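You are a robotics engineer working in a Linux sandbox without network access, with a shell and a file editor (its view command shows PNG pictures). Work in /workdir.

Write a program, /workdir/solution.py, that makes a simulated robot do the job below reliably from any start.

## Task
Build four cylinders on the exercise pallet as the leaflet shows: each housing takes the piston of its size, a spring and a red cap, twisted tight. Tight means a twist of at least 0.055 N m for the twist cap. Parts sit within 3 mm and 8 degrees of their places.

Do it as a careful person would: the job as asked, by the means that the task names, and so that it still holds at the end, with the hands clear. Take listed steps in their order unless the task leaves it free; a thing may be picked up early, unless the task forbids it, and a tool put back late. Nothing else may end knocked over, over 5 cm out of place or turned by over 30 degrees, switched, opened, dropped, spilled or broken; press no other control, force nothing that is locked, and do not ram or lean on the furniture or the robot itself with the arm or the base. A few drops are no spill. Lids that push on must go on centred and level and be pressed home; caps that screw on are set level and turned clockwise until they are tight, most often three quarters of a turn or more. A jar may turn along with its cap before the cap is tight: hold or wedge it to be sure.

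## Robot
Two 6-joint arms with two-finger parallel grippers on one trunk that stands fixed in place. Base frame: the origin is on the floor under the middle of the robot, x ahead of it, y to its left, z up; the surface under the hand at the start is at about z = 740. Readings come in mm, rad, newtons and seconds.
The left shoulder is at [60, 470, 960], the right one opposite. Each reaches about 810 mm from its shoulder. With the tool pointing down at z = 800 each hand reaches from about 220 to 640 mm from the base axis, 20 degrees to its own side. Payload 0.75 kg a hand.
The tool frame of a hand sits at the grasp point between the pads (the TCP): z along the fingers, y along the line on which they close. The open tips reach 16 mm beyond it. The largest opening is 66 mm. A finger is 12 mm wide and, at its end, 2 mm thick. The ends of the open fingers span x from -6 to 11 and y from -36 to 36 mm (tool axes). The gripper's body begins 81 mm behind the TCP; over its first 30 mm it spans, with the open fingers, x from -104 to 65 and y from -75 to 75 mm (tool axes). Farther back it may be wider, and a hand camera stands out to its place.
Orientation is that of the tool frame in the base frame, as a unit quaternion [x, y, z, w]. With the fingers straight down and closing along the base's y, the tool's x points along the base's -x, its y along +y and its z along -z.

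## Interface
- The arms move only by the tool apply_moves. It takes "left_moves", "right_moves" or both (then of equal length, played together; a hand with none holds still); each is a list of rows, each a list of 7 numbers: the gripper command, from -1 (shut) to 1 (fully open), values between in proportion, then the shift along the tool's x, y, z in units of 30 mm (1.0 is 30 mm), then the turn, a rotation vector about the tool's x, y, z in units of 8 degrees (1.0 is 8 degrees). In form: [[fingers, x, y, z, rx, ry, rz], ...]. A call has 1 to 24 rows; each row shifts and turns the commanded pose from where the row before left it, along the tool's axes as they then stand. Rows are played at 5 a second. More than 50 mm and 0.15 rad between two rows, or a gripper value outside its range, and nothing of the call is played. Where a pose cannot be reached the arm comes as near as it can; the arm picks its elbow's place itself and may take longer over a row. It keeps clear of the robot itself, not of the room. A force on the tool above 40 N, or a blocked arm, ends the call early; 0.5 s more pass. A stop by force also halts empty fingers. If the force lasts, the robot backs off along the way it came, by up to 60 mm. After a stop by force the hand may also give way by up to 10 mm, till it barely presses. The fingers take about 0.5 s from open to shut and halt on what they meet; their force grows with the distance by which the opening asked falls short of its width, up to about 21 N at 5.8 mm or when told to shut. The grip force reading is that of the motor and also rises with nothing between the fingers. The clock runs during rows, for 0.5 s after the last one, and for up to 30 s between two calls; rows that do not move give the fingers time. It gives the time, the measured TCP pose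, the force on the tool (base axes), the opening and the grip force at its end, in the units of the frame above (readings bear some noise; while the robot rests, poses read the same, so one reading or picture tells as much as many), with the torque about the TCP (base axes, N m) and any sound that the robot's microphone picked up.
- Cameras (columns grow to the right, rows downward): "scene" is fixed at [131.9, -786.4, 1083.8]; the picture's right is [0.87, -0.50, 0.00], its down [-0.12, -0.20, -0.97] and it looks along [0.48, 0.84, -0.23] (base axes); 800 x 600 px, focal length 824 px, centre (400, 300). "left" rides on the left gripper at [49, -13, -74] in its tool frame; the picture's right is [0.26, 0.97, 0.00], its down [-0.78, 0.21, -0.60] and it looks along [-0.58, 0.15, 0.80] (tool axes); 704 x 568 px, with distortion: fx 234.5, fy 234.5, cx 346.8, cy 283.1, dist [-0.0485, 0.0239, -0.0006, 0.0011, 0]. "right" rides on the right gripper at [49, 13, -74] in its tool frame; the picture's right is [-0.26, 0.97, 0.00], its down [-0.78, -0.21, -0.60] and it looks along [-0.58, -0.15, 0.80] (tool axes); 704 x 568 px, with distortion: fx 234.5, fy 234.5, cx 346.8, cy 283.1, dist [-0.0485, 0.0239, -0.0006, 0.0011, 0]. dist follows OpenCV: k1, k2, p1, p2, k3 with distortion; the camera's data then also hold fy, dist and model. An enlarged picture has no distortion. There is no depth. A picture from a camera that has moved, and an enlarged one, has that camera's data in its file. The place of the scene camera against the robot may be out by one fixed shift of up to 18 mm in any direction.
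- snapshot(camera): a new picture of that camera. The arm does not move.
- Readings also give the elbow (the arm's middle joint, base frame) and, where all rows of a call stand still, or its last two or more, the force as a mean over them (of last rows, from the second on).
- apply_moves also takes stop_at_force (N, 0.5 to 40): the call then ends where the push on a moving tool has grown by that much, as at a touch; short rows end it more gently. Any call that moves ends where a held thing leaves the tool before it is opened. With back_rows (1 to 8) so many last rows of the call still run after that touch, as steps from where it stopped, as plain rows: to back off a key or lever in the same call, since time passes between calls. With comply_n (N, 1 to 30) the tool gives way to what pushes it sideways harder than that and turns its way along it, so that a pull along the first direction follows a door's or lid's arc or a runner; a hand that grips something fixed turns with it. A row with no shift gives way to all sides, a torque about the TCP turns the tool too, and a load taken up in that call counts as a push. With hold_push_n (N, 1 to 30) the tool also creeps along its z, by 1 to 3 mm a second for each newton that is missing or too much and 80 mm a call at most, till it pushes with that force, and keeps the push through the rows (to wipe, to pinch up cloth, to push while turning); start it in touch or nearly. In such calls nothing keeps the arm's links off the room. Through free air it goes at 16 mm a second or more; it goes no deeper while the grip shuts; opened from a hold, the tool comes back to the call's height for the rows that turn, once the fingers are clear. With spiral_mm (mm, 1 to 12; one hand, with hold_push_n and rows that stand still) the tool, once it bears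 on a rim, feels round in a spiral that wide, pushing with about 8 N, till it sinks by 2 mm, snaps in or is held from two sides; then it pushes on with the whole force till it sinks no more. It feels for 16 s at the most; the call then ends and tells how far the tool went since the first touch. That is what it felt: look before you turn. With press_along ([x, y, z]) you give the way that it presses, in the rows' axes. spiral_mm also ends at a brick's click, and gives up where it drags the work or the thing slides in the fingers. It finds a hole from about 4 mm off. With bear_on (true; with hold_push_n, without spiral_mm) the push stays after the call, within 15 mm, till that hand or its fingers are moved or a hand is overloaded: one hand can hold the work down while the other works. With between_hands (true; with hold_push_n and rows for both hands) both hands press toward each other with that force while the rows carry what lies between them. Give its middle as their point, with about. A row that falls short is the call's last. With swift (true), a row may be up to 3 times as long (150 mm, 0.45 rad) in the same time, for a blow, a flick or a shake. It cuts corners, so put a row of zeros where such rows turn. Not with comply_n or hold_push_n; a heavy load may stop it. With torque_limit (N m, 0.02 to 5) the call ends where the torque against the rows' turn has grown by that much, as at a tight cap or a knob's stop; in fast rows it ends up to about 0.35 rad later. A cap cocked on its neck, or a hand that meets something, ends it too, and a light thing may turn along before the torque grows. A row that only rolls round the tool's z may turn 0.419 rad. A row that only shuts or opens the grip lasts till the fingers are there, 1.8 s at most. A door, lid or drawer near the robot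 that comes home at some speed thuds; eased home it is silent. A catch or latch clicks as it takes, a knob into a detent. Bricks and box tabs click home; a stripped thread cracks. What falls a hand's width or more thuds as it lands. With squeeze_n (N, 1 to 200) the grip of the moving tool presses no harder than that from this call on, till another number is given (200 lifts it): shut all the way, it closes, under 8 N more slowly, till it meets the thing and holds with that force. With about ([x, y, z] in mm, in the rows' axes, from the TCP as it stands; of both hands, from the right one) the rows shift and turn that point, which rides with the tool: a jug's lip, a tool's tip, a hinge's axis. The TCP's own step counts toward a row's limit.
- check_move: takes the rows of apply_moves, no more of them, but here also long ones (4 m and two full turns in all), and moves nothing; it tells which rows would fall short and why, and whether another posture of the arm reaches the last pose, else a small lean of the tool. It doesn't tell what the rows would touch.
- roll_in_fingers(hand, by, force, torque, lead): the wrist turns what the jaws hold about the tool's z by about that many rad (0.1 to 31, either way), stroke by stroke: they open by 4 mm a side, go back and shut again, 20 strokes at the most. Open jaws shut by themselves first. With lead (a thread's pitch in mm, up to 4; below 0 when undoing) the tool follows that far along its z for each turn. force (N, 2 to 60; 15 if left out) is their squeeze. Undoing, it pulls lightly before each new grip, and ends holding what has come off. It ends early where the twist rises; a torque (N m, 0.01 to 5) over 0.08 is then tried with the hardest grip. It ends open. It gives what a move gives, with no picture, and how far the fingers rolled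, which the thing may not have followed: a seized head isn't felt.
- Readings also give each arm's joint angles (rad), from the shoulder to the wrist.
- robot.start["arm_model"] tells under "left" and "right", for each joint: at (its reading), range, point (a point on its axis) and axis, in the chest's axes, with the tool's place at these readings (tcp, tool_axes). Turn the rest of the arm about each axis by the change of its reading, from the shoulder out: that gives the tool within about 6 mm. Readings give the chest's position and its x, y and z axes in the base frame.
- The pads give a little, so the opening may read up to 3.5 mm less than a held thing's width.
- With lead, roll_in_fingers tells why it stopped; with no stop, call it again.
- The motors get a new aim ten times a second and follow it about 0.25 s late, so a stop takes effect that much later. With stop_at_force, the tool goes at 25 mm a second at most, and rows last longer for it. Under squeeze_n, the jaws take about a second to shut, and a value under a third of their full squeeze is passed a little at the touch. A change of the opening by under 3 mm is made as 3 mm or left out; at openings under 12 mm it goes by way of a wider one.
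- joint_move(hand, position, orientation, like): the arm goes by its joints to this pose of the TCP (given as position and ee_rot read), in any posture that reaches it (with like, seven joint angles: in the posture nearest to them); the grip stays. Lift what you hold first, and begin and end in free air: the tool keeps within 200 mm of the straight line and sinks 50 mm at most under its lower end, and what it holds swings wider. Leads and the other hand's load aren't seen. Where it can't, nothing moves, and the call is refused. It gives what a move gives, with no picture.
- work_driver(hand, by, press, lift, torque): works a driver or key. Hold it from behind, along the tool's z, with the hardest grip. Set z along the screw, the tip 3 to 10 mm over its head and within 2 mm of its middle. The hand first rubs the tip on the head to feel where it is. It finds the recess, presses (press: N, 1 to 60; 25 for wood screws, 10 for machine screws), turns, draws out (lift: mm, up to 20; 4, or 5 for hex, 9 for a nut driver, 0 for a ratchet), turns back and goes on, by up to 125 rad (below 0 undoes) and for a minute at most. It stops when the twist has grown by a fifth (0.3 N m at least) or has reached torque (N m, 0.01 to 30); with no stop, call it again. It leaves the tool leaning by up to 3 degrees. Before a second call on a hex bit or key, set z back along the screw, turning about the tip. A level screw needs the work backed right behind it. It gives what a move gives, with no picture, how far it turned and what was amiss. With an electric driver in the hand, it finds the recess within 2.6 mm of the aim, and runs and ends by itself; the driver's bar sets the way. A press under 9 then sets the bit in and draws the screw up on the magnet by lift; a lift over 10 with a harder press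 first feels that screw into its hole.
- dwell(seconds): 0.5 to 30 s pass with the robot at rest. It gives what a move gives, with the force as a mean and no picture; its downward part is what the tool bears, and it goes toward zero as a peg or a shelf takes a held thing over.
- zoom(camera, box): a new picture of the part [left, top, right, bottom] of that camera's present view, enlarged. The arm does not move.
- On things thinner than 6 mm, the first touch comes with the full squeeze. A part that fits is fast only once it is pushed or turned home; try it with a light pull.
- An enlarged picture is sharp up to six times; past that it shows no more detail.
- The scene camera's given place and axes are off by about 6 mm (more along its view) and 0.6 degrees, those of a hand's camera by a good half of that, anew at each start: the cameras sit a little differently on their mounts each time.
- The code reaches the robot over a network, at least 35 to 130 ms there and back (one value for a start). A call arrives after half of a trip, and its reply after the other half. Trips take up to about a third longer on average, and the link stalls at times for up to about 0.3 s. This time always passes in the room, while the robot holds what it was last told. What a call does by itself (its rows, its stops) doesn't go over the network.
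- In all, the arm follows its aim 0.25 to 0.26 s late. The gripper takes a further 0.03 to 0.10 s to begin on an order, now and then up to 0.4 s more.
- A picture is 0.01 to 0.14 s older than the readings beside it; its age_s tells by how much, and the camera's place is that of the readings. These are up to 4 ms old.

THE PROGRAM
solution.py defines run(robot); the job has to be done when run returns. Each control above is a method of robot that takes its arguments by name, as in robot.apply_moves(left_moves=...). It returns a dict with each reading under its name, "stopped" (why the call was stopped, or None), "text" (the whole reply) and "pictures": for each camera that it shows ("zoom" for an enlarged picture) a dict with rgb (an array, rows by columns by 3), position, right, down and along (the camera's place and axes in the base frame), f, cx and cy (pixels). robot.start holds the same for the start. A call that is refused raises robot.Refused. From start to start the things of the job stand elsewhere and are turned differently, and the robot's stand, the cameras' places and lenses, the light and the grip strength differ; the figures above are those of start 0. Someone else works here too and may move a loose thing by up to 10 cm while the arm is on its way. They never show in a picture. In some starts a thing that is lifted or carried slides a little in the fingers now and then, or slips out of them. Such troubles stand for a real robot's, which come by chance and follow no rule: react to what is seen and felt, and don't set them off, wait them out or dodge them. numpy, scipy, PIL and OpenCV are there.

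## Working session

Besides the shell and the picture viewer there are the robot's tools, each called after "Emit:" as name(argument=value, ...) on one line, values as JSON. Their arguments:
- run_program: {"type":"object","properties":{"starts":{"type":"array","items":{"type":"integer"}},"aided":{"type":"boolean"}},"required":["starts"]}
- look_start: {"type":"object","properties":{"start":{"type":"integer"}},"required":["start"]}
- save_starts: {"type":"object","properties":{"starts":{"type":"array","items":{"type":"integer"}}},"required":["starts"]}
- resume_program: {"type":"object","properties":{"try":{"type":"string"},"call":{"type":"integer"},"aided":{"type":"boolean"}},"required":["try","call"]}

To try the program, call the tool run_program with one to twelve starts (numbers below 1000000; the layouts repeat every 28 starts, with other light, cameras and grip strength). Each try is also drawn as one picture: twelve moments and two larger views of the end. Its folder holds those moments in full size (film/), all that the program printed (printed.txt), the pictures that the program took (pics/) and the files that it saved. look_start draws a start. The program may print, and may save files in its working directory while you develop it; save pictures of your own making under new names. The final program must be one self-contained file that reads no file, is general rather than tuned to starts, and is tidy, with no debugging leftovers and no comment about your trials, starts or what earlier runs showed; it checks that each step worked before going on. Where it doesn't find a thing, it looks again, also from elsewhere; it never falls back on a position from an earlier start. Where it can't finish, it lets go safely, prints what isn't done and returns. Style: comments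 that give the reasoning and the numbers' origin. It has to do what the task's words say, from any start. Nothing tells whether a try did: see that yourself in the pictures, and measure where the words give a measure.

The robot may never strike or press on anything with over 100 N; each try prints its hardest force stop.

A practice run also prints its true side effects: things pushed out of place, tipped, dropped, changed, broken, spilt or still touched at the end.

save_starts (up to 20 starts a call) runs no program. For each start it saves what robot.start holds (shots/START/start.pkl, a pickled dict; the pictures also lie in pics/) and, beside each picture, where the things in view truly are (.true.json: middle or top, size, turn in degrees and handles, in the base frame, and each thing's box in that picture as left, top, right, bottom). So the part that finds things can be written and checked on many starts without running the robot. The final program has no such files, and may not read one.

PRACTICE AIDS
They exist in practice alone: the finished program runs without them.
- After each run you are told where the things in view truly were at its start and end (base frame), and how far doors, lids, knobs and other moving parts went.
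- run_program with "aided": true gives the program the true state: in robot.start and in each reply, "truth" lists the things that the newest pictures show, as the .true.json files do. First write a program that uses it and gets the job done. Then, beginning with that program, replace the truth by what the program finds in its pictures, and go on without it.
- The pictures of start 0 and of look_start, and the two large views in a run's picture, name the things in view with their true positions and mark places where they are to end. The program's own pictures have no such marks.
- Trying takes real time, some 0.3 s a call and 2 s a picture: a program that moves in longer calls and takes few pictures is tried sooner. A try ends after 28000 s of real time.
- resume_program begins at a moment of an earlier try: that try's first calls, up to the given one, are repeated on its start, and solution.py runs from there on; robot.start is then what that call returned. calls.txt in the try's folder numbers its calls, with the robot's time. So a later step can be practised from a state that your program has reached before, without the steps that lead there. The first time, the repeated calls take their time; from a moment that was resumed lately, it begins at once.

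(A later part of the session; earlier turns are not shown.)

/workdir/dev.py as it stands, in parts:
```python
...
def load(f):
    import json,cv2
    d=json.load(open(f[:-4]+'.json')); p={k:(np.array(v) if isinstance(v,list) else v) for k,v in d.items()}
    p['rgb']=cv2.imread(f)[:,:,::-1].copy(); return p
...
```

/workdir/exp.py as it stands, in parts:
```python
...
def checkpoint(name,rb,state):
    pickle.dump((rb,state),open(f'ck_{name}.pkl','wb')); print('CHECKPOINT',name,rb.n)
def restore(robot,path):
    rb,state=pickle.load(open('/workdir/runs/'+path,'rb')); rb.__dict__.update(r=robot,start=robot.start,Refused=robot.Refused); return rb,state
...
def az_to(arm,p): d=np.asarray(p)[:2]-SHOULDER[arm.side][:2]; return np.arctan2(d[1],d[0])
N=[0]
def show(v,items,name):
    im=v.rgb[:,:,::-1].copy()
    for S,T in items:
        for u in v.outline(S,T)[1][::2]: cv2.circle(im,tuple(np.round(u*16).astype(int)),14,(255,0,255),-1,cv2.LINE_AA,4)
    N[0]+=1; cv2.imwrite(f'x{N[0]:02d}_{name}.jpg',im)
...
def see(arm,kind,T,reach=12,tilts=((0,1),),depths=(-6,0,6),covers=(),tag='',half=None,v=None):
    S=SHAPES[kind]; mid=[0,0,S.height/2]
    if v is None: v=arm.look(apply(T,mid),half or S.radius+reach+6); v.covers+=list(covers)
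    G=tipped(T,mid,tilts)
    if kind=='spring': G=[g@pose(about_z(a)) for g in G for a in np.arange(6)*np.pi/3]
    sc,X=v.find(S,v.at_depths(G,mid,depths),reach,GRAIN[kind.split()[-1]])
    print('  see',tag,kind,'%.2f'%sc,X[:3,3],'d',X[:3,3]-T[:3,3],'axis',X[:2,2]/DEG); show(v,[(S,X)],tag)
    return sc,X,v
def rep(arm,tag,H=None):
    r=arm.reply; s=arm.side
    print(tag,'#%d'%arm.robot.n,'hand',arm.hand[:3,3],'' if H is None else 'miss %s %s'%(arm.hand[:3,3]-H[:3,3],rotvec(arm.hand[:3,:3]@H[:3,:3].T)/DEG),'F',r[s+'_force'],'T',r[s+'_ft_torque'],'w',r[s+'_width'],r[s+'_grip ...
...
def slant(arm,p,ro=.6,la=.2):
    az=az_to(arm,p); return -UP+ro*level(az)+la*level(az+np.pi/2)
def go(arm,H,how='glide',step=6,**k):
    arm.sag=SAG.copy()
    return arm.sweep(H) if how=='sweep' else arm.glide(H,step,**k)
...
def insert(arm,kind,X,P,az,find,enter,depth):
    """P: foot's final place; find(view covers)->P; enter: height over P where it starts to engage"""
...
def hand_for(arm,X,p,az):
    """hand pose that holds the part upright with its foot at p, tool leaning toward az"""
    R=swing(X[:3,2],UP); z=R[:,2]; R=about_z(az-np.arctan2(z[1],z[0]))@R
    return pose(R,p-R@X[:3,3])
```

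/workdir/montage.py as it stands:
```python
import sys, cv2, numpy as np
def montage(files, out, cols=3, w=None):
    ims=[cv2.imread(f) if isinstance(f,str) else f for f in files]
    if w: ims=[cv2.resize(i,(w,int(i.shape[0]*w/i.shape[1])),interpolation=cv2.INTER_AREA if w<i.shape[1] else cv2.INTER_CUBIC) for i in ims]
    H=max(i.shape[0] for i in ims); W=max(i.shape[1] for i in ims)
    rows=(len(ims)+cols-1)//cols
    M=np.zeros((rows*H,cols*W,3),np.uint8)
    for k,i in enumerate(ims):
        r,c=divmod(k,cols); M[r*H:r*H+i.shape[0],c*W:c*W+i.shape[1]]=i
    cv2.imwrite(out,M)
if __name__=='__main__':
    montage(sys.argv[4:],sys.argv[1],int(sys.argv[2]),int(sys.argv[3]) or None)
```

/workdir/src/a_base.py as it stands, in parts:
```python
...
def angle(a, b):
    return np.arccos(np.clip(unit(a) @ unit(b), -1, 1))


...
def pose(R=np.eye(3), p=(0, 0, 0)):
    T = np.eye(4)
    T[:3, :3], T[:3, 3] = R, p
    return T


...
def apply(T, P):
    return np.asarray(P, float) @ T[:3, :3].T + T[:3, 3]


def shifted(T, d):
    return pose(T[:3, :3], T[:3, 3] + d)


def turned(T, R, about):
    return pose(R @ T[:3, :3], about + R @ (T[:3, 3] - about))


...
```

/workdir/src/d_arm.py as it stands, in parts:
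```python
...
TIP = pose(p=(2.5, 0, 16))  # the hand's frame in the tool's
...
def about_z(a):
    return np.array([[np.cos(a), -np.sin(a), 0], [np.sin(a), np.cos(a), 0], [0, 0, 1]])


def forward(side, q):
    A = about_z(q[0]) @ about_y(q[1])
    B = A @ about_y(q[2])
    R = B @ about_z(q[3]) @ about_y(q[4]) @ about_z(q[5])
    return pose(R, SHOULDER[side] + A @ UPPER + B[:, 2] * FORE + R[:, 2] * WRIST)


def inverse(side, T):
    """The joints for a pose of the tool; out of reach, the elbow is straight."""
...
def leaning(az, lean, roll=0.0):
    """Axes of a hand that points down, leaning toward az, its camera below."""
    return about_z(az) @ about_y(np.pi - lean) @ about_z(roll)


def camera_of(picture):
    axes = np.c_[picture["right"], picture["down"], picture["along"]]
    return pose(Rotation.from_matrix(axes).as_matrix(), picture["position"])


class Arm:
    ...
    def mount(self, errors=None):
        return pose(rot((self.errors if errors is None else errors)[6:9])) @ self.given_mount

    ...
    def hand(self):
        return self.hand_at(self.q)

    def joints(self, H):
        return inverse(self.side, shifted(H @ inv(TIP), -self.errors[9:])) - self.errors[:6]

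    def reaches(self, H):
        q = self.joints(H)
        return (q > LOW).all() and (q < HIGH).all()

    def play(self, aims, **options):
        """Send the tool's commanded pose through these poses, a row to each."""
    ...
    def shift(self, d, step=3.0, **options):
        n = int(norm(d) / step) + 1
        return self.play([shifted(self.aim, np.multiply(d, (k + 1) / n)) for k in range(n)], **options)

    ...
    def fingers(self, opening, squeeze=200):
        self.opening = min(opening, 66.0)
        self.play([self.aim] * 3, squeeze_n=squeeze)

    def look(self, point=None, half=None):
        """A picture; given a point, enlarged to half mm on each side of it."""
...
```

View /workdir/v/m.png

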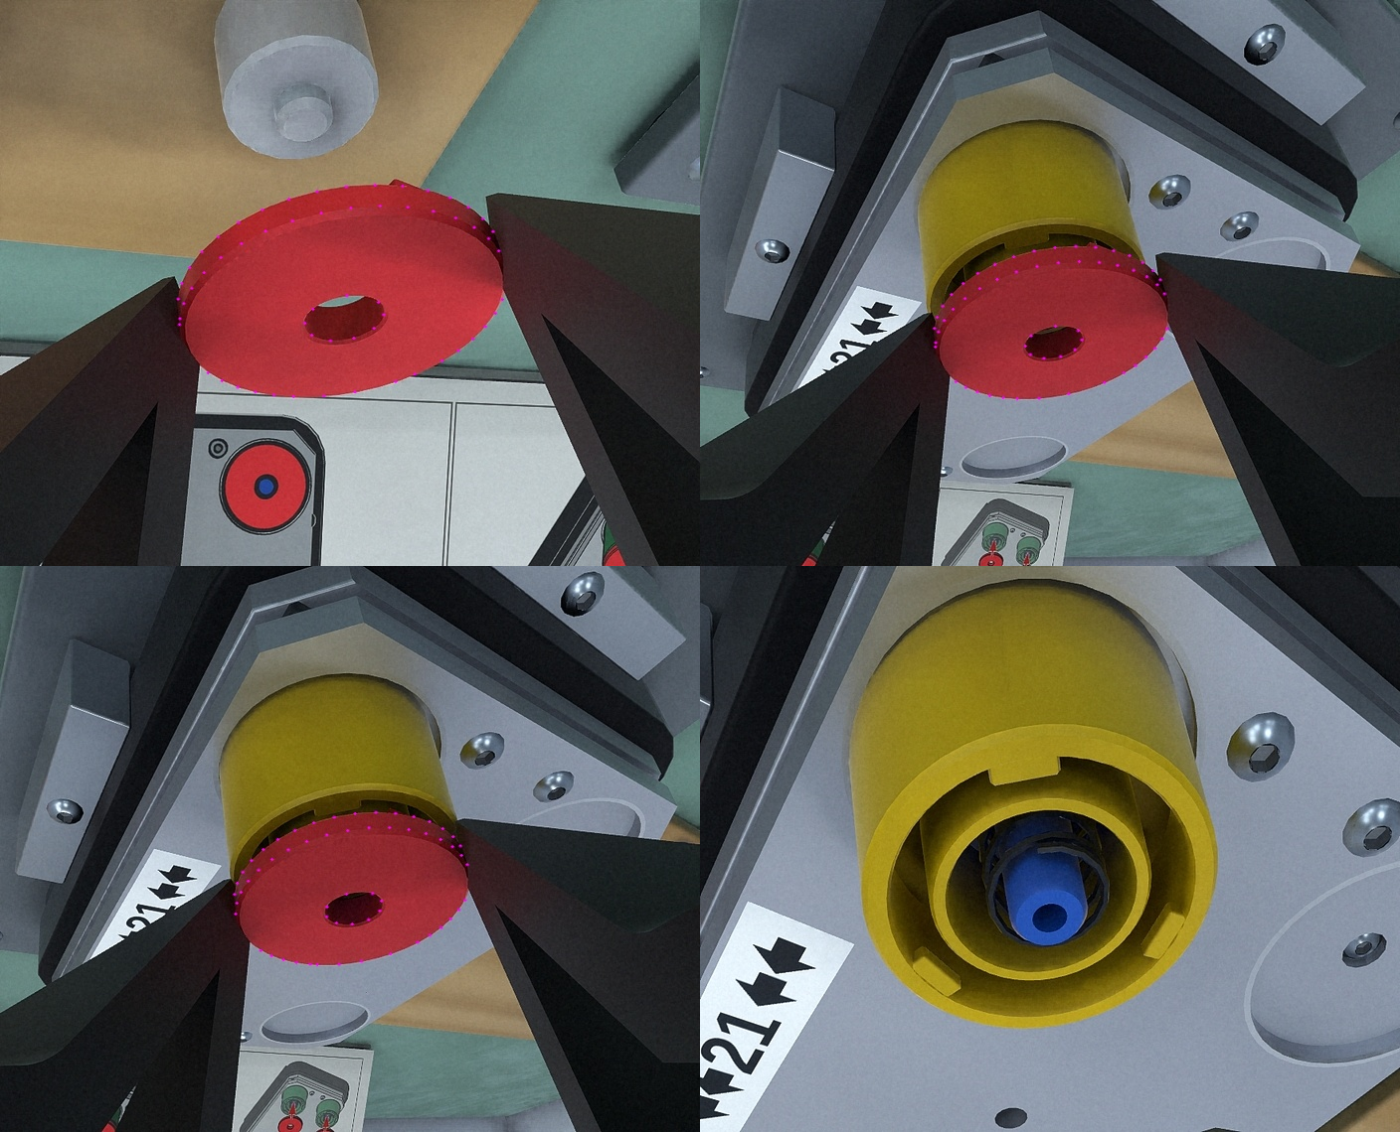

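```bash
cd /workdir; cat >> exp.py <<'EOF'
def home_in(arm,p,xy=1.0,z=1.0,tries=5,back=30):
    d=slant(arm,p); end=shifted(arm.aim,p-arm.hand[:3,3]); ends=[]
    for k in range(tries):
        ts=[1,1,.75,.5,.3,.15,.05,0] if k else [.3,.15,.05,0]
        arm.play([shifted(end,-d*back*t) for t in ts]); miss=arm.hand[:3,3]-p
        print('   home',k,miss)
        if norm(miss[:2])<xy and abs(miss[2])<z: return True
        ends.append(end[:3,3]-miss); end=pose(end[:3,:3],np.mean(ends[-2:],0))
    return False
def scene_zoom(rb,p,half,name):
    c=rb.start['pictures']['scene'] if 'scene' in rb.start['pictures'] else rb.snapshot(camera='scene')['pictures']['scene']
    d=apply(inv(camera_of(c)),p); u=np.array([c['cx'],c['cy']])+c['f']*d[:2]/d[2]; h=max(half*c['f']/d[2],50)
    box=[u[0]-h*4/3,u[1]-h,u[0]+h*4/3,u[1]+h]
    pic=rb.zoom(camera='scene',box=[float(x) for x in box])['pictures']['zoom']; N[0]+=1
    cv2.imwrite(f'x{N[0]:02d}_{name}.jpg',pic['rgb'][:,:,::-1])
def raw(arm,p,half,name):
    v=arm.look(p,half); show(v,[],name); return v
EOF
cat > solution.py <<'EOF'
import sys; sys.path.insert(0,'/workdir')
from exp import *
def run(robot):
    rb,(arms,pal,obs,Th)=restore(robot,'020_start26/ck_spring.pkl'); A=arms['right']; L=arms['left']
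    c=np.array([604.3,-130.9,757.8]); T=pose(p=c); lean=30*DEG
    R=leaning(az_to(A,c),lean); d=slant(A,c)
    grasp=lambda T,back: pose(R,apply(T,[0,0,5.2])-d*back)
    A.opening=54
    go(A,shifted(grasp(T,45),UP*30),'sweep'); go(A,grasp(T,18))
    sc,T,v=see(A,'cap',T,8,tag='near')
    home_in(A,grasp(T,0)[:3,3],1.5,.7)
    A.fingers(0); rep(A,'shut',grasp(T,0)); X=inv(A.hand)@T
    go(A,shifted(A.hand,UP*30),step=5); rep(A,'lifted')
    sc,T,v=see(A,'cap',A.hand@X,8,((0,1),(8,4)),tag='held'); X=inv(v.hand)@T; print('  in hand',X[:3,3],inv(X)[:3,3])
    checkpoint('cap',rb,(arms,pal,obs,Th,X))
    # show underside to the scene camera
    go(A,shifted(A.hand,UP*120),'sweep')
    for roll,lean in ((0,30),(-60,80),(-90,85),(90,85)):
        H=pose(leaning(0.1,lean*DEG,roll*DEG),[480,-400,950])
        print(A.reaches(H),A.joints(H))
        if A.reaches(H):
            go(A,H,'sweep'); scene_zoom(rb,(A.hand@X)[:3,3],40,'under')
EOF
```

```text
(no output)
```

Emit:
resume_program(try="020_start26", call=118)

```text
start 26: the program ran to its end; ended at 205 s after 24 calls; force stops 0; side effects: cy cap is still touched; picture: runs/022_start26/film.png
truly, at the start (base frame, mm): narrow housing middle [600.0, 300.0, 760.0], turned -179.0 degrees; narrow piston middle [486.0, 313.0, 760.0], turned 21.0 degrees; piston spring middle [540.0, -155.0, 756.0], turned 30.0 degrees; wide housing middle [600.0, 168.0, 760.0], turned 167.0 degrees; wide piston middle [478.0, 186.0, 760.0], turned -10.0 degrees; piston spring middle [560.0, -365.0, 756.0], turned 165.0 degrees; wide housing middle [631.0, 399.0, 760.0], turned 124.0 degrees; wide piston middle [472.0, 395.0, 760.0], turned -10.0 degrees; piston spring middle [489.0, -248.0, 756.0],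 turned -163.0 degrees; wide housing middle [459.0, 251.0, 759.0], turned 5.0 degrees; wide piston middle [551.0, 247.0, 760.0], turned 45.0 degrees; piston spring middle [420.0, -209.0, 748.0], turned 55.0 degrees; twist cap middle [610.0, -126.0, 762.0], turned -90.0 degrees; twist cap middle [610.0, -195.0, 762.0], turned -65.0 degrees; twist cap middle [610.0, -265.0, 762.0], turned -40.0 degrees; twist cap middle [610.0, -334.0, 762.0], turned -15.0 degrees
truly, at the end (base frame, mm): narrow housing middle [600.0, 300.0, 760.0], turned -179.0 degrees; narrow piston middle [486.0, 313.0, 760.0], turned 21.0 degrees; piston spring middle [465.0, 1.0, 804.0], turned 45.0 degrees; wide housing middle [465.0, 0.0, 801.0], turned 146.0 degrees; wide piston middle [478.0, 186.0, 760.0], turned -10.0 degrees; piston spring middle [560.0, -365.0, 756.0], turned 164.0 degrees; wide housing middle [631.0, 399.0, 760.0], turned 124.0 degrees; wide piston middle [472.0, 395.0, 760.0], turned -10.0 degrees; piston spring middle [489.0, -248.0, 756.0], turned -163.0 degrees; wide housing middle [459.0, 251.0, 759.0], turned 5.0 degrees; wide piston middle [465.0, 0.0, 804.0], turned 24.0 degrees; piston spring middle [420.0, -209.0, 748.0], turned 55.0 degrees; twist cap middle [490.0, -394.0, 960.0], turned 132.0 degrees; twist cap middle [610.0, -195.0, 762.0], turned -65.0 degrees; twist cap middle [610.0, -265.0, 762.0], turned -40.0 degrees; twist cap middle [610.0, -334.0, 762.0], turned -15.0 degrees
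  see near cap 0.83 [ 604.67 -131.06  757.52] d [ 0.37 -0.16 -0.28] axis [-0.25 -0.01]
   home 0 [0.43 0.04 1.05]
   home 1 [-1.06  1.18 -0.13]
   home 2 [ 0.84  0.28 -0.  ]
shut #125 hand [ 606.06 -130.24  763.43] miss [1.41 0.82 0.71] [ 0.72 -0.59 -0.04] F [-5.2, -3.9, 2.1] T [-0.02, 0.12, 0.0] w 38.4 21.2 
lifted #126 hand [ 608.12 -128.91  794.85]  F [0.7, 1.4, -5.0] T [0.1, -0.12, -0.02] w 38.4 20.9 
  see held cap 0.79 [ 607.06 -129.76  790.45] d [ 0.34 -0.08  1.51] axis [-1.    0.39]
  in hand [ 3.41 -0.49  4.05] [0.55 0.77 5.24]
CHECKPOINT cap 127
True [ 0.18 -0.05  2.04 -0.04  0.59  0.19]
True [ 0.24  0.06  2.61 -2.93  0.9   2.07]
True [ 0.24  0.14  2.62 -2.95  1.08  1.57]
True [ 0.22  0.14  2.62 -2.97  1.08 -1.57]
```

```bash
cd /workdir; python3 montage.py v/m.png 2 700 runs/022_start26/x0[3-6]*.jpg
```

```text
(no output)
```

View /workdir/v/m.png

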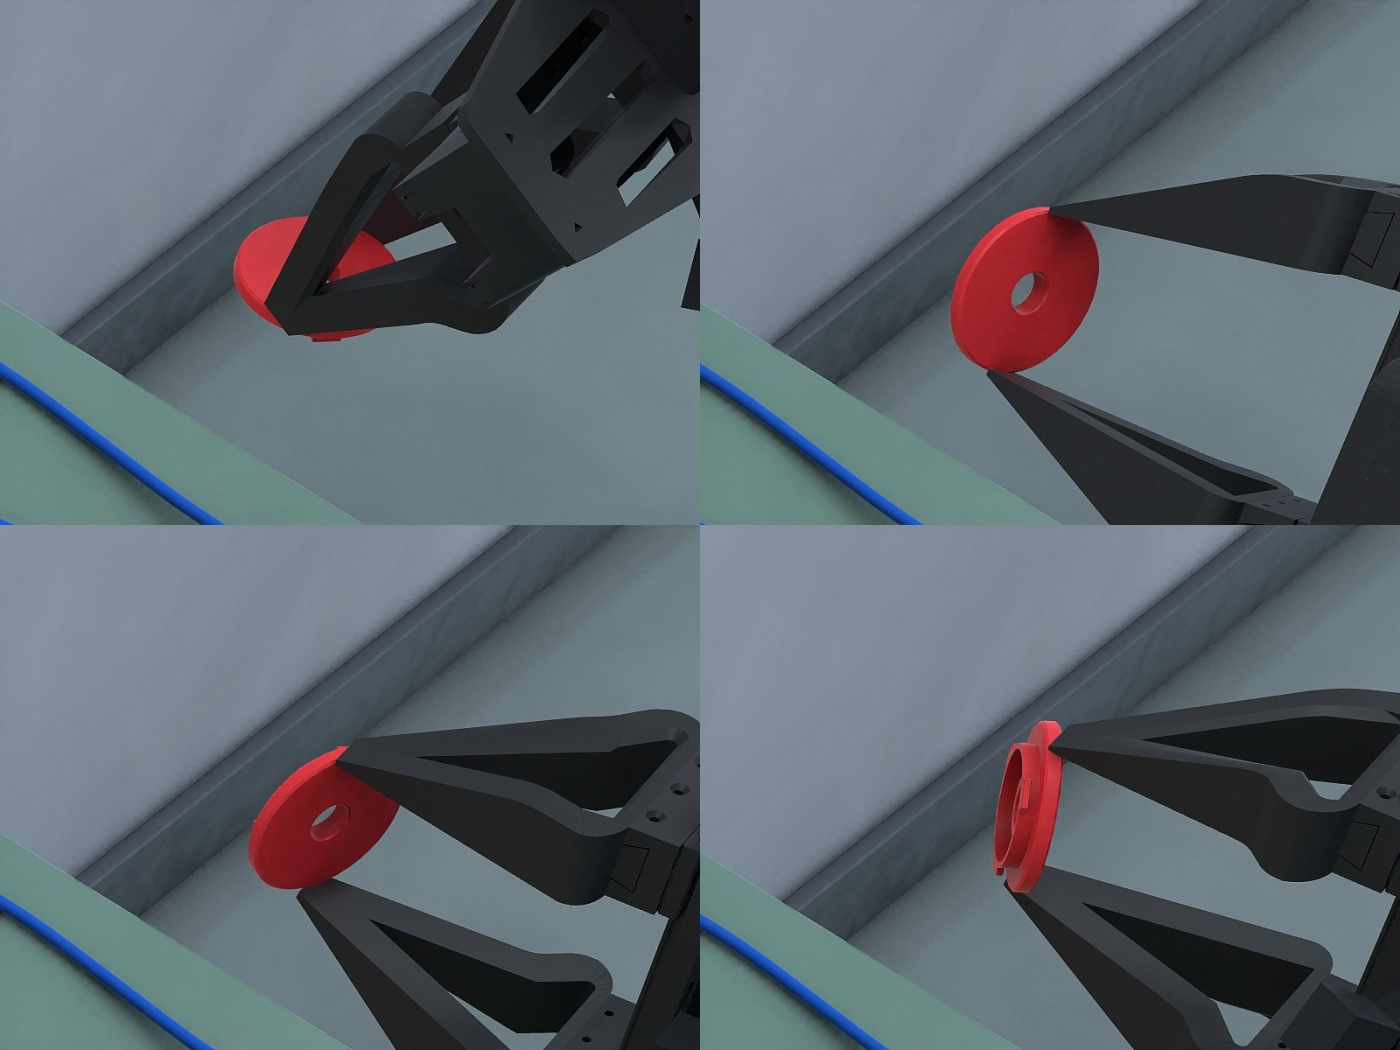

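```bash
cd /workdir; cat > solution.py <<'EOF'
import sys; sys.path.insert(0,'/workdir')
from exp import *
def run(robot):
    rb,(arms,pal,obs,Th,X)=restore(robot,'022_start26/ck_cap.pkl'); A=arms['right']; L=arms['left']
    go(A,shifted(A.hand,UP*150),'sweep')
    eye=np.array([131.9,-786.4,1083.8]); rng=np.random.default_rng(0)
    for want in (15,45,80):
        best=None
        for i in range(20000):
            H=pose(leaning(rng.uniform(-3,0),rng.uniform(60,130)*DEG,rng.uniform(-2,2)),rng.uniform([330,-720,900],[520,-520,1000]))
            if not A.reaches(H): continue
            T=H@X; a=angle(-T[:3,2],eye-T[:3,3])/DEG
            c=abs(a-want)+3*norm(A.joints(H)-A.q)
            if best is None or c<best[0]: best=c,H,a
        print(best[2],A.joints(best[1]))
        go(A,best[1],'sweep'); scene_zoom(rb,(A.hand@X)[:3,3],35,'under')
EOF
```

```text
(no output)
```

Emit:
resume_program(try="022_start26", call=127)

```text
start 26: the program crashed; ended at 192 s after 4 calls; force stops 0; side effects: cy cap is still touched; picture: runs/023_start26/film.png
truly, at the start (base frame, mm): narrow housing middle [600.0, 300.0, 760.0], turned -179.0 degrees; narrow piston middle [486.0, 313.0, 760.0], turned 21.0 degrees; piston spring middle [540.0, -155.0, 756.0], turned 30.0 degrees; wide housing middle [600.0, 168.0, 760.0], turned 167.0 degrees; wide piston middle [478.0, 186.0, 760.0], turned -10.0 degrees; piston spring middle [560.0, -365.0, 756.0], turned 165.0 degrees; wide housing middle [631.0, 399.0, 760.0], turned 124.0 degrees; wide piston middle [472.0, 395.0, 760.0], turned -10.0 degrees; piston spring middle [489.0, -248.0, 756.0], turned -163.0 degrees; wide housing middle [459.0, 251.0, 759.0], turned 5.0 degrees; wide piston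 middle [551.0, 247.0, 760.0], turned 45.0 degrees; piston spring middle [420.0, -209.0, 748.0], turned 55.0 degrees; twist cap middle [610.0, -126.0, 762.0], turned -90.0 degrees; twist cap middle [610.0, -195.0, 762.0], turned -65.0 degrees; twist cap middle [610.0, -265.0, 762.0], turned -40.0 degrees; twist cap middle [610.0, -334.0, 762.0], turned -15.0 degrees
truly, at the end (base frame, mm): narrow housing middle [600.0, 300.0, 760.0], turned -179.0 degrees; narrow piston middle [486.0, 313.0, 760.0], turned 21.0 degrees; piston spring middle [465.0, 1.0, 804.0], turned 45.0 degrees; wide housing middle [465.0, 0.0, 801.0], turned 146.0 degrees; wide piston middle [478.0, 186.0, 760.0], turned -10.0 degrees; piston spring middle [560.0, -365.0, 756.0], turned 164.0 degrees; wide housing middle [631.0, 399.0, 760.0], turned 124.0 degrees; wide piston middle [472.0, 395.0, 760.0], turned -10.0 degrees; piston spring middle [489.0, -248.0, 756.0], turned -163.0 degrees; wide housing middle [459.0, 251.0, 759.0], turned 5.0 degrees; wide piston middle [465.0, 0.0, 804.0], turned 24.0 degrees; piston spring middle [420.0, -209.0, 748.0], turned 55.0 degrees; twist cap middle [357.0, -601.0, 965.0], turned 91.0 degrees; twist cap middle [610.0, -195.0, 762.0], turned -65.0 degrees; twist cap middle [610.0, -265.0, 762.0], turned -40.0 degrees; twist cap middle [610.0, -334.0, 762.0], turned -15.0 degrees
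15.435766958839766 [ 0.13  0.47  1.88 -1.    1.89  0.58]
Traceback (most recent call last):
  File "solution.py", line 16, in run
    go(A,best[1],'sweep'); scene_zoom(rb,(A.hand@X)[:3,3],35,'under')
                           ~~~~~~~~~~^^^^^^^^^^^^^^^^^^^^^^^^^^^^^^^^
  File "/workdir/exp.py", line 148, in scene_zoom
    pic=rb.zoom(camera='scene',box=[float(x) for x in box])['pictures']['zoom']; N[0]+=1
        ~~~~~~~^^^^^^^^^^^^^^^^^^^^^^^^^^^^^^^^^^^^^^^^^^^^
  File "/workdir/exp.py", line 11, in f
    s.n+=1; return getattr(s.r,name)(**k)
                   ~~~~~~~~~~~~~~~~~^^^^^
Refused: 807.4446840580457 is not a number from 0 to 800
```

```bash
cd /workdir; python3 montage.py v/m.png 2 800 runs/023_start26/x0*.jpg
```

```text
[ WARN:0@0.006] global loadsave.cpp:275 findDecoder imread_('runs/023_start26/x0*.jpg'): can't open/read file: check file path/integrity
Traceback (most recent call last):
  File "/workdir/montage.py", line 12, in <module>
    montage(sys.argv[4:],sys.argv[1],int(sys.argv[2]),int(sys.argv[3]) or None)
    ~~~~~~~^^^^^^^^^^^^^^^^^^^^^^^^^^^^^^^^^^^^^^^^^^^^^^^^^^^^^^^^^^^^^^^^^^^^
  File "/workdir/montage.py", line 4, in montage
    if w: ims=[cv2.resize(i,(w,int(i.shape[0]*w/i.shape[1])),interpolation=cv2.INTER_AREA if w<i.shape[1] else cv2.INTER_CUBIC) for i in ims]
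                                   ^^^^^^^
AttributeError: 'NoneType' object has no attribute 'shape'
```

View /workdir/v/m.png

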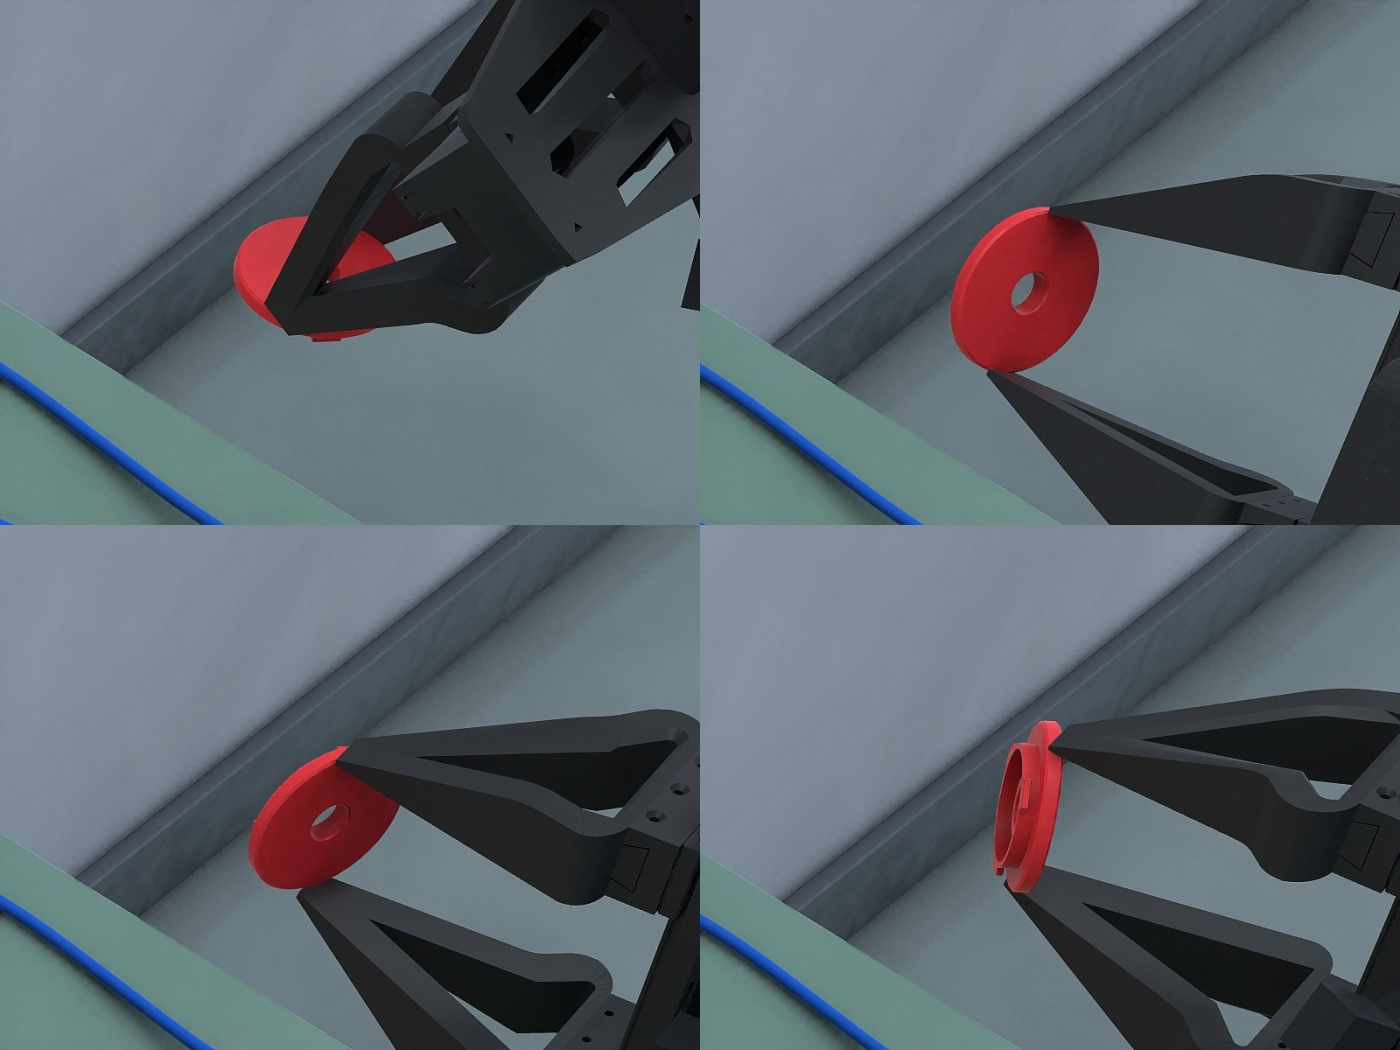

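```bash
cd /workdir; sed -i 's/rng.uniform(\[330,-720,900\],\[520,-520,1000\])/rng.uniform([330,-500,950],[450,-400,1030])/; s/T=H@X; a=/T=H@X\n            if not 0.7<np.arctan2(T[1,3]-eye[1],T[0,3]-eye[0])<1.3: continue\n            a=/' solution.py
```

```text
(no output)
```

Emit:
resume_program(try="022_start26", call=127)

```text
start 26: the program crashed; ended at 191 s after 4 calls; force stops 0; side effects: cy cap is still touched; picture: runs/024_start26/film.png
truly, at the start (base frame, mm): narrow housing middle [600.0, 300.0, 760.0], turned -179.0 degrees; narrow piston middle [486.0, 313.0, 760.0], turned 21.0 degrees; piston spring middle [540.0, -155.0, 756.0], turned 30.0 degrees; wide housing middle [600.0, 168.0, 760.0], turned 167.0 degrees; wide piston middle [478.0, 186.0, 760.0], turned -10.0 degrees; piston spring middle [560.0, -365.0, 756.0], turned 165.0 degrees; wide housing middle [631.0, 399.0, 760.0], turned 124.0 degrees; wide piston middle [472.0, 395.0, 760.0], turned -10.0 degrees; piston spring middle [489.0, -248.0, 756.0], turned -163.0 degrees; wide housing middle [459.0, 251.0, 759.0], turned 5.0 degrees; wide piston middle [551.0, 247.0, 760.0], turned 45.0 degrees; piston spring middle [420.0, -209.0, 748.0], turned 55.0 degrees; twist cap middle [610.0, -126.0, 762.0], turned -90.0 degrees; twist cap middle [610.0, -195.0, 762.0], turned -65.0 degrees; twist cap middle [610.0, -265.0, 762.0], turned -40.0 degrees; twist cap middle [610.0, -334.0, 762.0], turned -15.0 degrees
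truly, at the end (base frame, mm): narrow housing middle [600.0, 300.0, 760.0], turned -179.0 degrees; narrow piston middle [486.0, 313.0, 760.0], turned 21.0 degrees; piston spring middle [465.0, 1.0, 804.0], turned 45.0 degrees; wide housing middle [465.0, 0.0, 801.0], turned 146.0 degrees; wide piston middle [478.0, 186.0, 760.0], turned -10.0 degrees; piston spring middle [560.0, -365.0, 756.0], turned 164.0 degrees; wide housing middle [631.0, 399.0, 760.0], turned 124.0 degrees; wide piston middle [472.0, 395.0, 760.0], turned -10.0 degrees; piston spring middle [489.0, -248.0, 756.0], turned -163.0 degrees; wide housing middle [459.0, 251.0, 759.0], turned 5.0 degrees; wide piston middle [465.0, 0.0, 804.0], turned 24.0 degrees; piston spring middle [420.0, -209.0, 748.0], turned 55.0 degrees; twist cap middle [443.0, -492.0, 1010.0], turned 146.0 degrees; twist cap middle [610.0, -195.0, 762.0], turned -65.0 degrees; twist cap middle [610.0, -265.0, 762.0], turned -40.0 degrees; twist cap middle [610.0, -334.0, 762.0], turned -15.0 degrees
14.760950869026573 [ 0.35  0.59  1.39 -0.97  2.08  0.52]
Traceback (most recent call last):
  File "solution.py", line 18, in run
    go(A,best[1],'sweep'); scene_zoom(rb,(A.hand@X)[:3,3],35,'under')
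                           ~~~~~~~~~~^^^^^^^^^^^^^^^^^^^^^^^^^^^^^^^^
  File "/workdir/exp.py", line 148, in scene_zoom
    pic=rb.zoom(camera='scene',box=[float(x) for x in box])['pictures']['zoom']; N[0]+=1
        ~~~~~~~^^^^^^^^^^^^^^^^^^^^^^^^^^^^^^^^^^^^^^^^^^^^
  File "/workdir/exp.py", line 11, in f
    s.n+=1; return getattr(s.r,name)(**k)
                   ~~~~~~~~~~~~~~~~~^^^^^
Refused: -46.45266814266125 is not a number from 0 to 600
```

```bash
cd /workdir; rm v/m.png; python3 montage.py v/m.png 2 700 runs/024_start26/x0*.jpg
```

```text
[ WARN:0@0.007] global loadsave.cpp:275 findDecoder imread_('runs/024_start26/x0*.jpg'): can't open/read file: check file path/integrity
Traceback (most recent call last):
  File "/workdir/montage.py", line 12, in <module>
    montage(sys.argv[4:],sys.argv[1],int(sys.argv[2]),int(sys.argv[3]) or None)
    ~~~~~~~^^^^^^^^^^^^^^^^^^^^^^^^^^^^^^^^^^^^^^^^^^^^^^^^^^^^^^^^^^^^^^^^^^^^
  File "/workdir/montage.py", line 4, in montage
    if w: ims=[cv2.resize(i,(w,int(i.shape[0]*w/i.shape[1])),interpolation=cv2.INTER_AREA if w<i.shape[1] else cv2.INTER_CUBIC) for i in ims]
                                   ^^^^^^^
AttributeError: 'NoneType' object has no attribute 'shape'
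```

View /workdir/v/m.png

```text
The path /workdir/v/m.png does not exist. Please provide a valid path.
```

```bash
cd /workdir; cat runs/020_start26/pics/177_scene.json; python3 - <<'EOF'
import pickle
for s in range(28):
    c=pickle.load(open(f'shots/{s}/start.pkl','rb'))['pictures']['scene']; print(s,c['position'],c['along'],c['f'])
EOF
```

```text
{"position": [163.4, 445.1, 1653.5], "right": [-0.6971, -0.717, 0.0], "down": [-0.605, 0.5882, -0.5367], "along": [0.3848, -0.3741, -0.8438], "f": 794.6, "cx": 400.0, "cy": 300.0, "age_s": 0.02}0 [ 131.9 -786.4 1083.8] [ 0.4827  0.8444 -0.2325] 824.2
1 [ 239.3  236.6 1783.7] [ 0.2796 -0.0899 -0.9559] 787.4
2 [ 176.6 -700.2 1378.5] [ 0.4194  0.6911 -0.5886] 723.2
3 [  88.7 -744.2 1143. ] [ 0.4663  0.8287 -0.3094] 794.4
4 [ 263.3 -116.3 1807.9] [ 0.254   0.2067 -0.9448] 783.5
5 [ 102.2 -339.7 1637.8] [ 0.369   0.4433 -0.8169] 772.1
6 [ 140.2 -719.8 1209.8] [ 0.4373  0.8051 -0.4008] 765.6
7 [ 276.4 -244.2 1786.4] [ 0.2288  0.2994 -0.9263] 695.8
8 [  80.4 -542.6 1514.1] [ 0.4156  0.569  -0.7096] 676.2
9 [ 255.6 -711.4 1419.5] [ 0.2996  0.7428 -0.5988] 744.5
10 [ 220.7  -62.6 1802.3] [ 0.3185  0.0802 -0.9445] 824.2
11 [ 121.2 -652.9 1386.6] [ 0.5135  0.6367 -0.5753] 715.9
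12 [  37.7 -392.1 1615.5] [ 0.4794  0.4565 -0.7495] 740.1
13 [ 237.9 -222.4 1767.1] [ 0.2008  0.2886 -0.9362] 781.0
14 [  25.4 -707.  1258.6] [ 0.5119  0.7479 -0.4226] 744.6
15 [ 215.8 -131.4 1789.8] [ 0.3056  0.1699 -0.9369] 824.2
16 [ 176.7 -146.7 1765.7] [ 0.3673  0.1899 -0.9105] 824.2
17 [ 259.1 -774.3 1078.7] [ 0.3008  0.9179 -0.2589] 761.6
18 [ 280.8 -146.1 1809.8] [ 0.1674  0.2479 -0.9542] 763.7
19 [ 100.6 -617.5 1419. ] [ 0.4312  0.6879 -0.5838] 752.6
20 [ 213.  -109.7 1797.4] [ 0.3324  0.1489 -0.9313] 824.2
21 [ 306.4 -660.  1460.6] [ 0.2268  0.7076 -0.6693] 656.1
22 [ 234.1 -812.1 1082.3] [ 0.3269  0.9169 -0.229 ] 824.2
23 [  22.  -339.7 1622.2] [ 0.4807  0.4618 -0.7455] 691.8
24 [ 147.5 -407.8 1652.2] [ 0.3355  0.4997 -0.7986] 679.9
25 [ 229.  -686.  1366.7] [ 0.338   0.7185 -0.6079] 674.8
26 [ 163.4  445.1 1653.5] [ 0.3848 -0.3741 -0.8438] 794.6
27 [ 300.3  241.  1774.2] [ 0.2013 -0.1833 -0.9622] 735.4
```

```bash
cd /workdir; cat > solution.py <<'EOF'
import sys; sys.path.insert(0,'/workdir')
from exp import *
def run(robot):
    rb,(arms,pal,obs,Th,X)=restore(robot,'022_start26/ck_cap.pkl'); A=arms['right']; L=arms['left']
    go(A,shifted(A.hand,UP*150),'sweep')
    go(L,pose(leaning(-1.2,70*DEG),[380,0,950]),'sweep')
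    eye=(L.hand@L.mount())[:3,3]; print(eye)
    for lean in (120,95,65):
        H=pose(leaning(1.3,lean*DEG),[385,-50,965]); print(A.reaches(H))
        go(A,H,'sweep'); raw(L,(A.hand@X)[:3,3],30,'under')
EOF
```

```text
(no output)
```

Emit:
resume_program(try="022_start26", call=127)

```text
start 26: the program ran to its end; ended at 204 s after 10 calls; force stops 0; side effects: cy cap is still touched; picture: runs/025_start26/film.png
truly, at the start (base frame, mm): narrow housing middle [600.0, 300.0, 760.0], turned -179.0 degrees; narrow piston middle [486.0, 313.0, 760.0], turned 21.0 degrees; piston spring middle [540.0, -155.0, 756.0], turned 30.0 degrees; wide housing middle [600.0, 168.0, 760.0], turned 167.0 degrees; wide piston middle [478.0, 186.0, 760.0], turned -10.0 degrees; piston spring middle [560.0, -365.0, 756.0], turned 165.0 degrees; wide housing middle [631.0, 399.0, 760.0], turned 124.0 degrees; wide piston middle [472.0, 395.0, 760.0], turned -10.0 degrees; piston spring middle [489.0, -248.0, 756.0], turned -163.0 degrees; wide housing middle [459.0, 251.0, 759.0], turned 5.0 degrees; wide piston middle [551.0, 247.0, 760.0], turned 45.0 degrees; piston spring middle [420.0, -209.0, 748.0], turned 55.0 degrees; twist cap middle [610.0, -126.0, 762.0], turned -90.0 degrees; twist cap middle [610.0, -195.0, 762.0], turned -65.0 degrees; twist cap middle [610.0, -265.0, 762.0], turned -40.0 degrees; twist cap middle [610.0, -334.0, 762.0], turned -15.0 degrees
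truly, at the end (base frame, mm): narrow housing middle [600.0, 300.0, 760.0], turned -179.0 degrees; narrow piston middle [486.0, 313.0, 760.0], turned 21.0 degrees; piston spring middle [465.0, 1.0, 804.0], turned 45.0 degrees; wide housing middle [465.0, 0.0, 801.0], turned 146.0 degrees; wide piston middle [478.0, 186.0, 760.0], turned -10.0 degrees; piston spring middle [560.0, -365.0, 756.0], turned 164.0 degrees; wide housing middle [631.0, 399.0, 760.0], turned 124.0 degrees; wide piston middle [472.0, 395.0, 760.0], turned -10.0 degrees; wide housing middle [459.0, 251.0, 759.0], turned 5.0 degrees; wide piston middle [465.0, 0.0, 804.0], turned 24.0 degrees; piston spring middle [420.0, -209.0, 748.0], turned 55.0 degrees; twist cap middle [393.0, -48.0, 971.0], turned -43.0 degrees; twist cap middle [610.0, -195.0, 762.0], turned -65.0 degrees; twist cap middle [610.0, -265.0, 762.0], turned -40.0 degrees; twist cap middle [610.0, -334.0, 762.0], turned -15.0 degrees; exercise pallet middle [521.0, 35.0, 772.0], turned -90.0 degrees
[332.78  88.05 939.46]
True
True
True
```

```bash
cd /workdir; python3 montage.py v/m.png 2 700 runs/025_start26/x0*.jpg
```

```text
(no output)
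```

View /workdir/v/m.png

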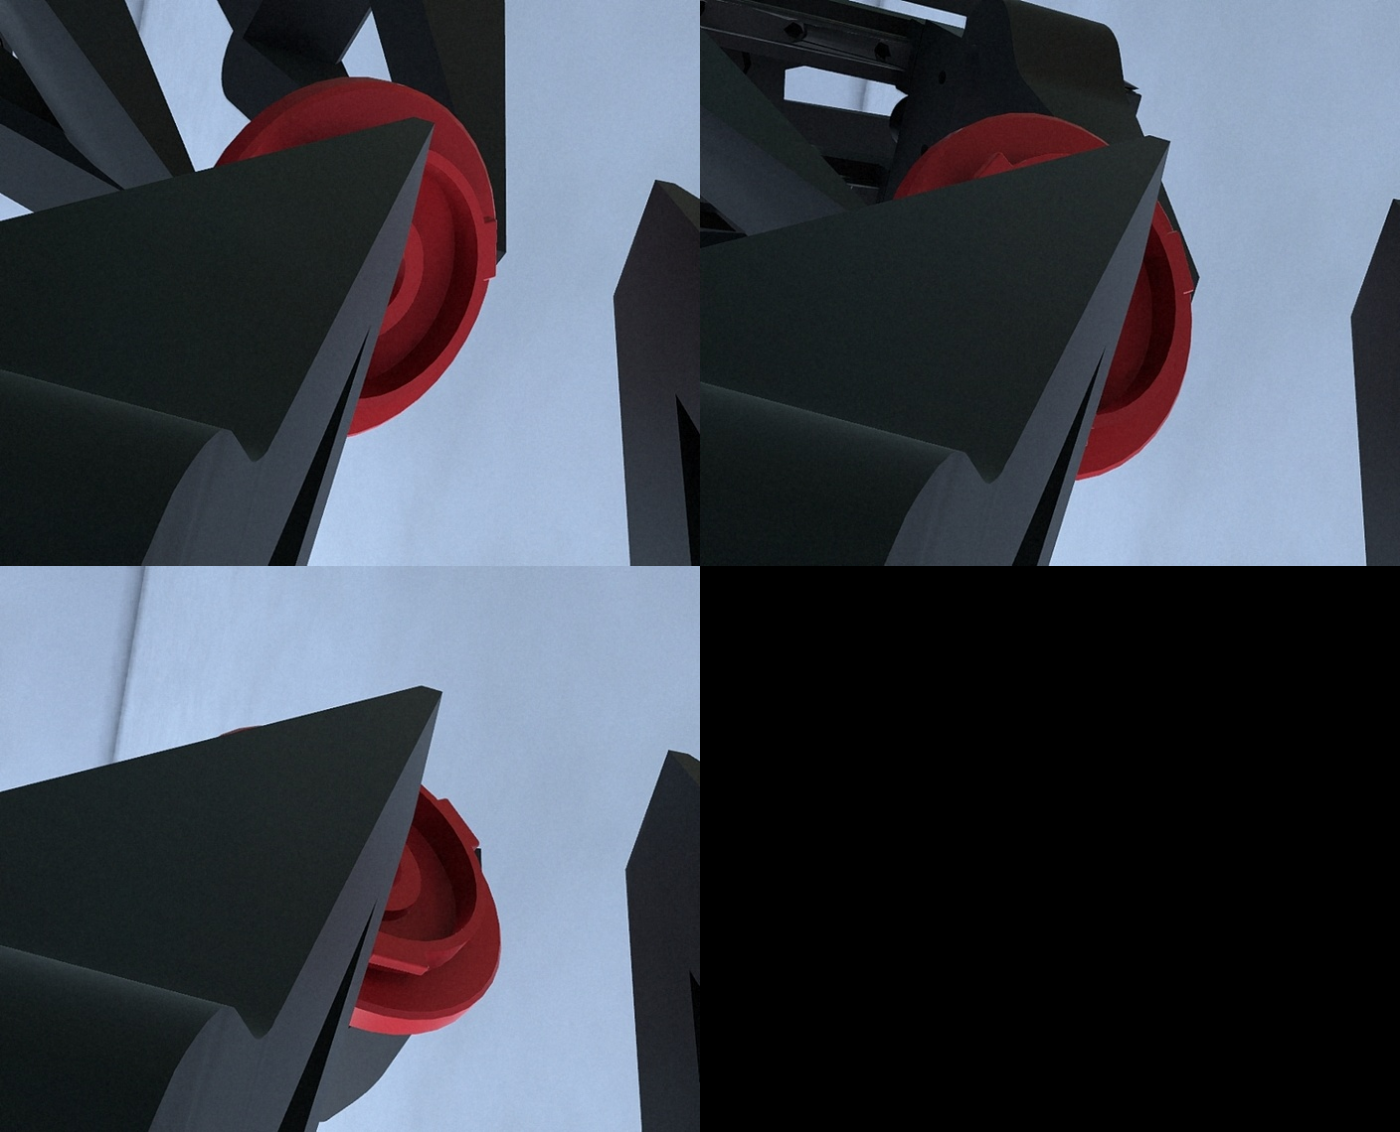

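```bash
cd /workdir; cat >> exp.py <<'EOF'
def tr(arm,near,tag=''):
    r=arm.robot.snapshot(camera='scene'); out=[]
    T=r.get('truth'); 
    things=T['things'] if isinstance(T,dict) else T
    for t in things:
        if norm(np.array(t['centre'][:2])-near[:2])<25: print('      TRUE',tag,{k:v for k,v in t.items() if k not in('box','size')})
def twist(arm,c,a,step=4*DEG,**k):
    """turn the commanded pose so that the hand turns about the vertical through c"""
    n=int(abs(a)/step)+1; H=arm.hand; lead=arm.aim[:3,3]-(arm.hand@inv(TIP))[:3,3]
    q0=arm.joints(H); off=inverse(arm.side,arm.aim)-q0
    aims=[forward(arm.side,arm.joints(turned(H,about_z(a*(i+1)/n),c))+off) for i in range(n)]
    return arm.play(aims+aims[-1:],**k)
EOF
cat > solution.py <<'EOF'
import sys; sys.path.insert(0,'/workdir')
from exp import *
def run(robot):
    rb,(arms,pal,obs,Th,X)=restore(robot,'022_start26/ck_cap.pkl'); A=arms['right']; L=arms['left']
    P=Th[:3,3]+UP*20.6; az=az_to(A,P)+25*DEG; d=slant(A,P); S=SHAPES['cap']
    H=hand_for(A,X,P+UP*7,az); print(A.joints(H),A.reaches(H))
    go(A,shifted(A.hand,UP*60),step=8)
    go(A,shifted(H,-d*40+UP*10),'sweep'); go(A,shifted(H,-d*15))
    def measure(tag):
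        nonlocal X,Th
        v=A.look(apply(A.hand@X,[0,0,-8]),42)
        sc,T,v=see(A,'cap',v.hand@X,6,tag=tag,v=v); X=inv(v.hand)@T
        v.covers.append((S,T)); sc,Th,v=see(A,'wide housing',Th,4,v=v,tag='h'); print('   off',T[:3,3]-Th[:3,3]-UP*20.6)
    measure('hover'); P=Th[:3,3]+UP*20.6
    home_in(A,P+UP*7+A.hand[:3,3]-(A.hand@X)[:3,3],.7,1.5,8); measure('enter'); tr(A,P)
    checkpoint('enter',rb,(arms,pal,obs,Th,X))
    for k in range(3):
        A.shift(-UP*6,2); rep(A,'press'); print(A.reply['text'][:0]); measure('press'); tr(A,P)
    checkpoint('pressed',rb,(arms,pal,obs,Th,X))
    for k in range(3):
        twist(A,(A.hand@X)[:3,3],-20*DEG); rep(A,'twist'); measure('twist'); tr(A,P)
    A.fingers(54); rep(A,'open'); tr(A,P); print(A.reply['text'])
EOF
```

```text
(no output)
```

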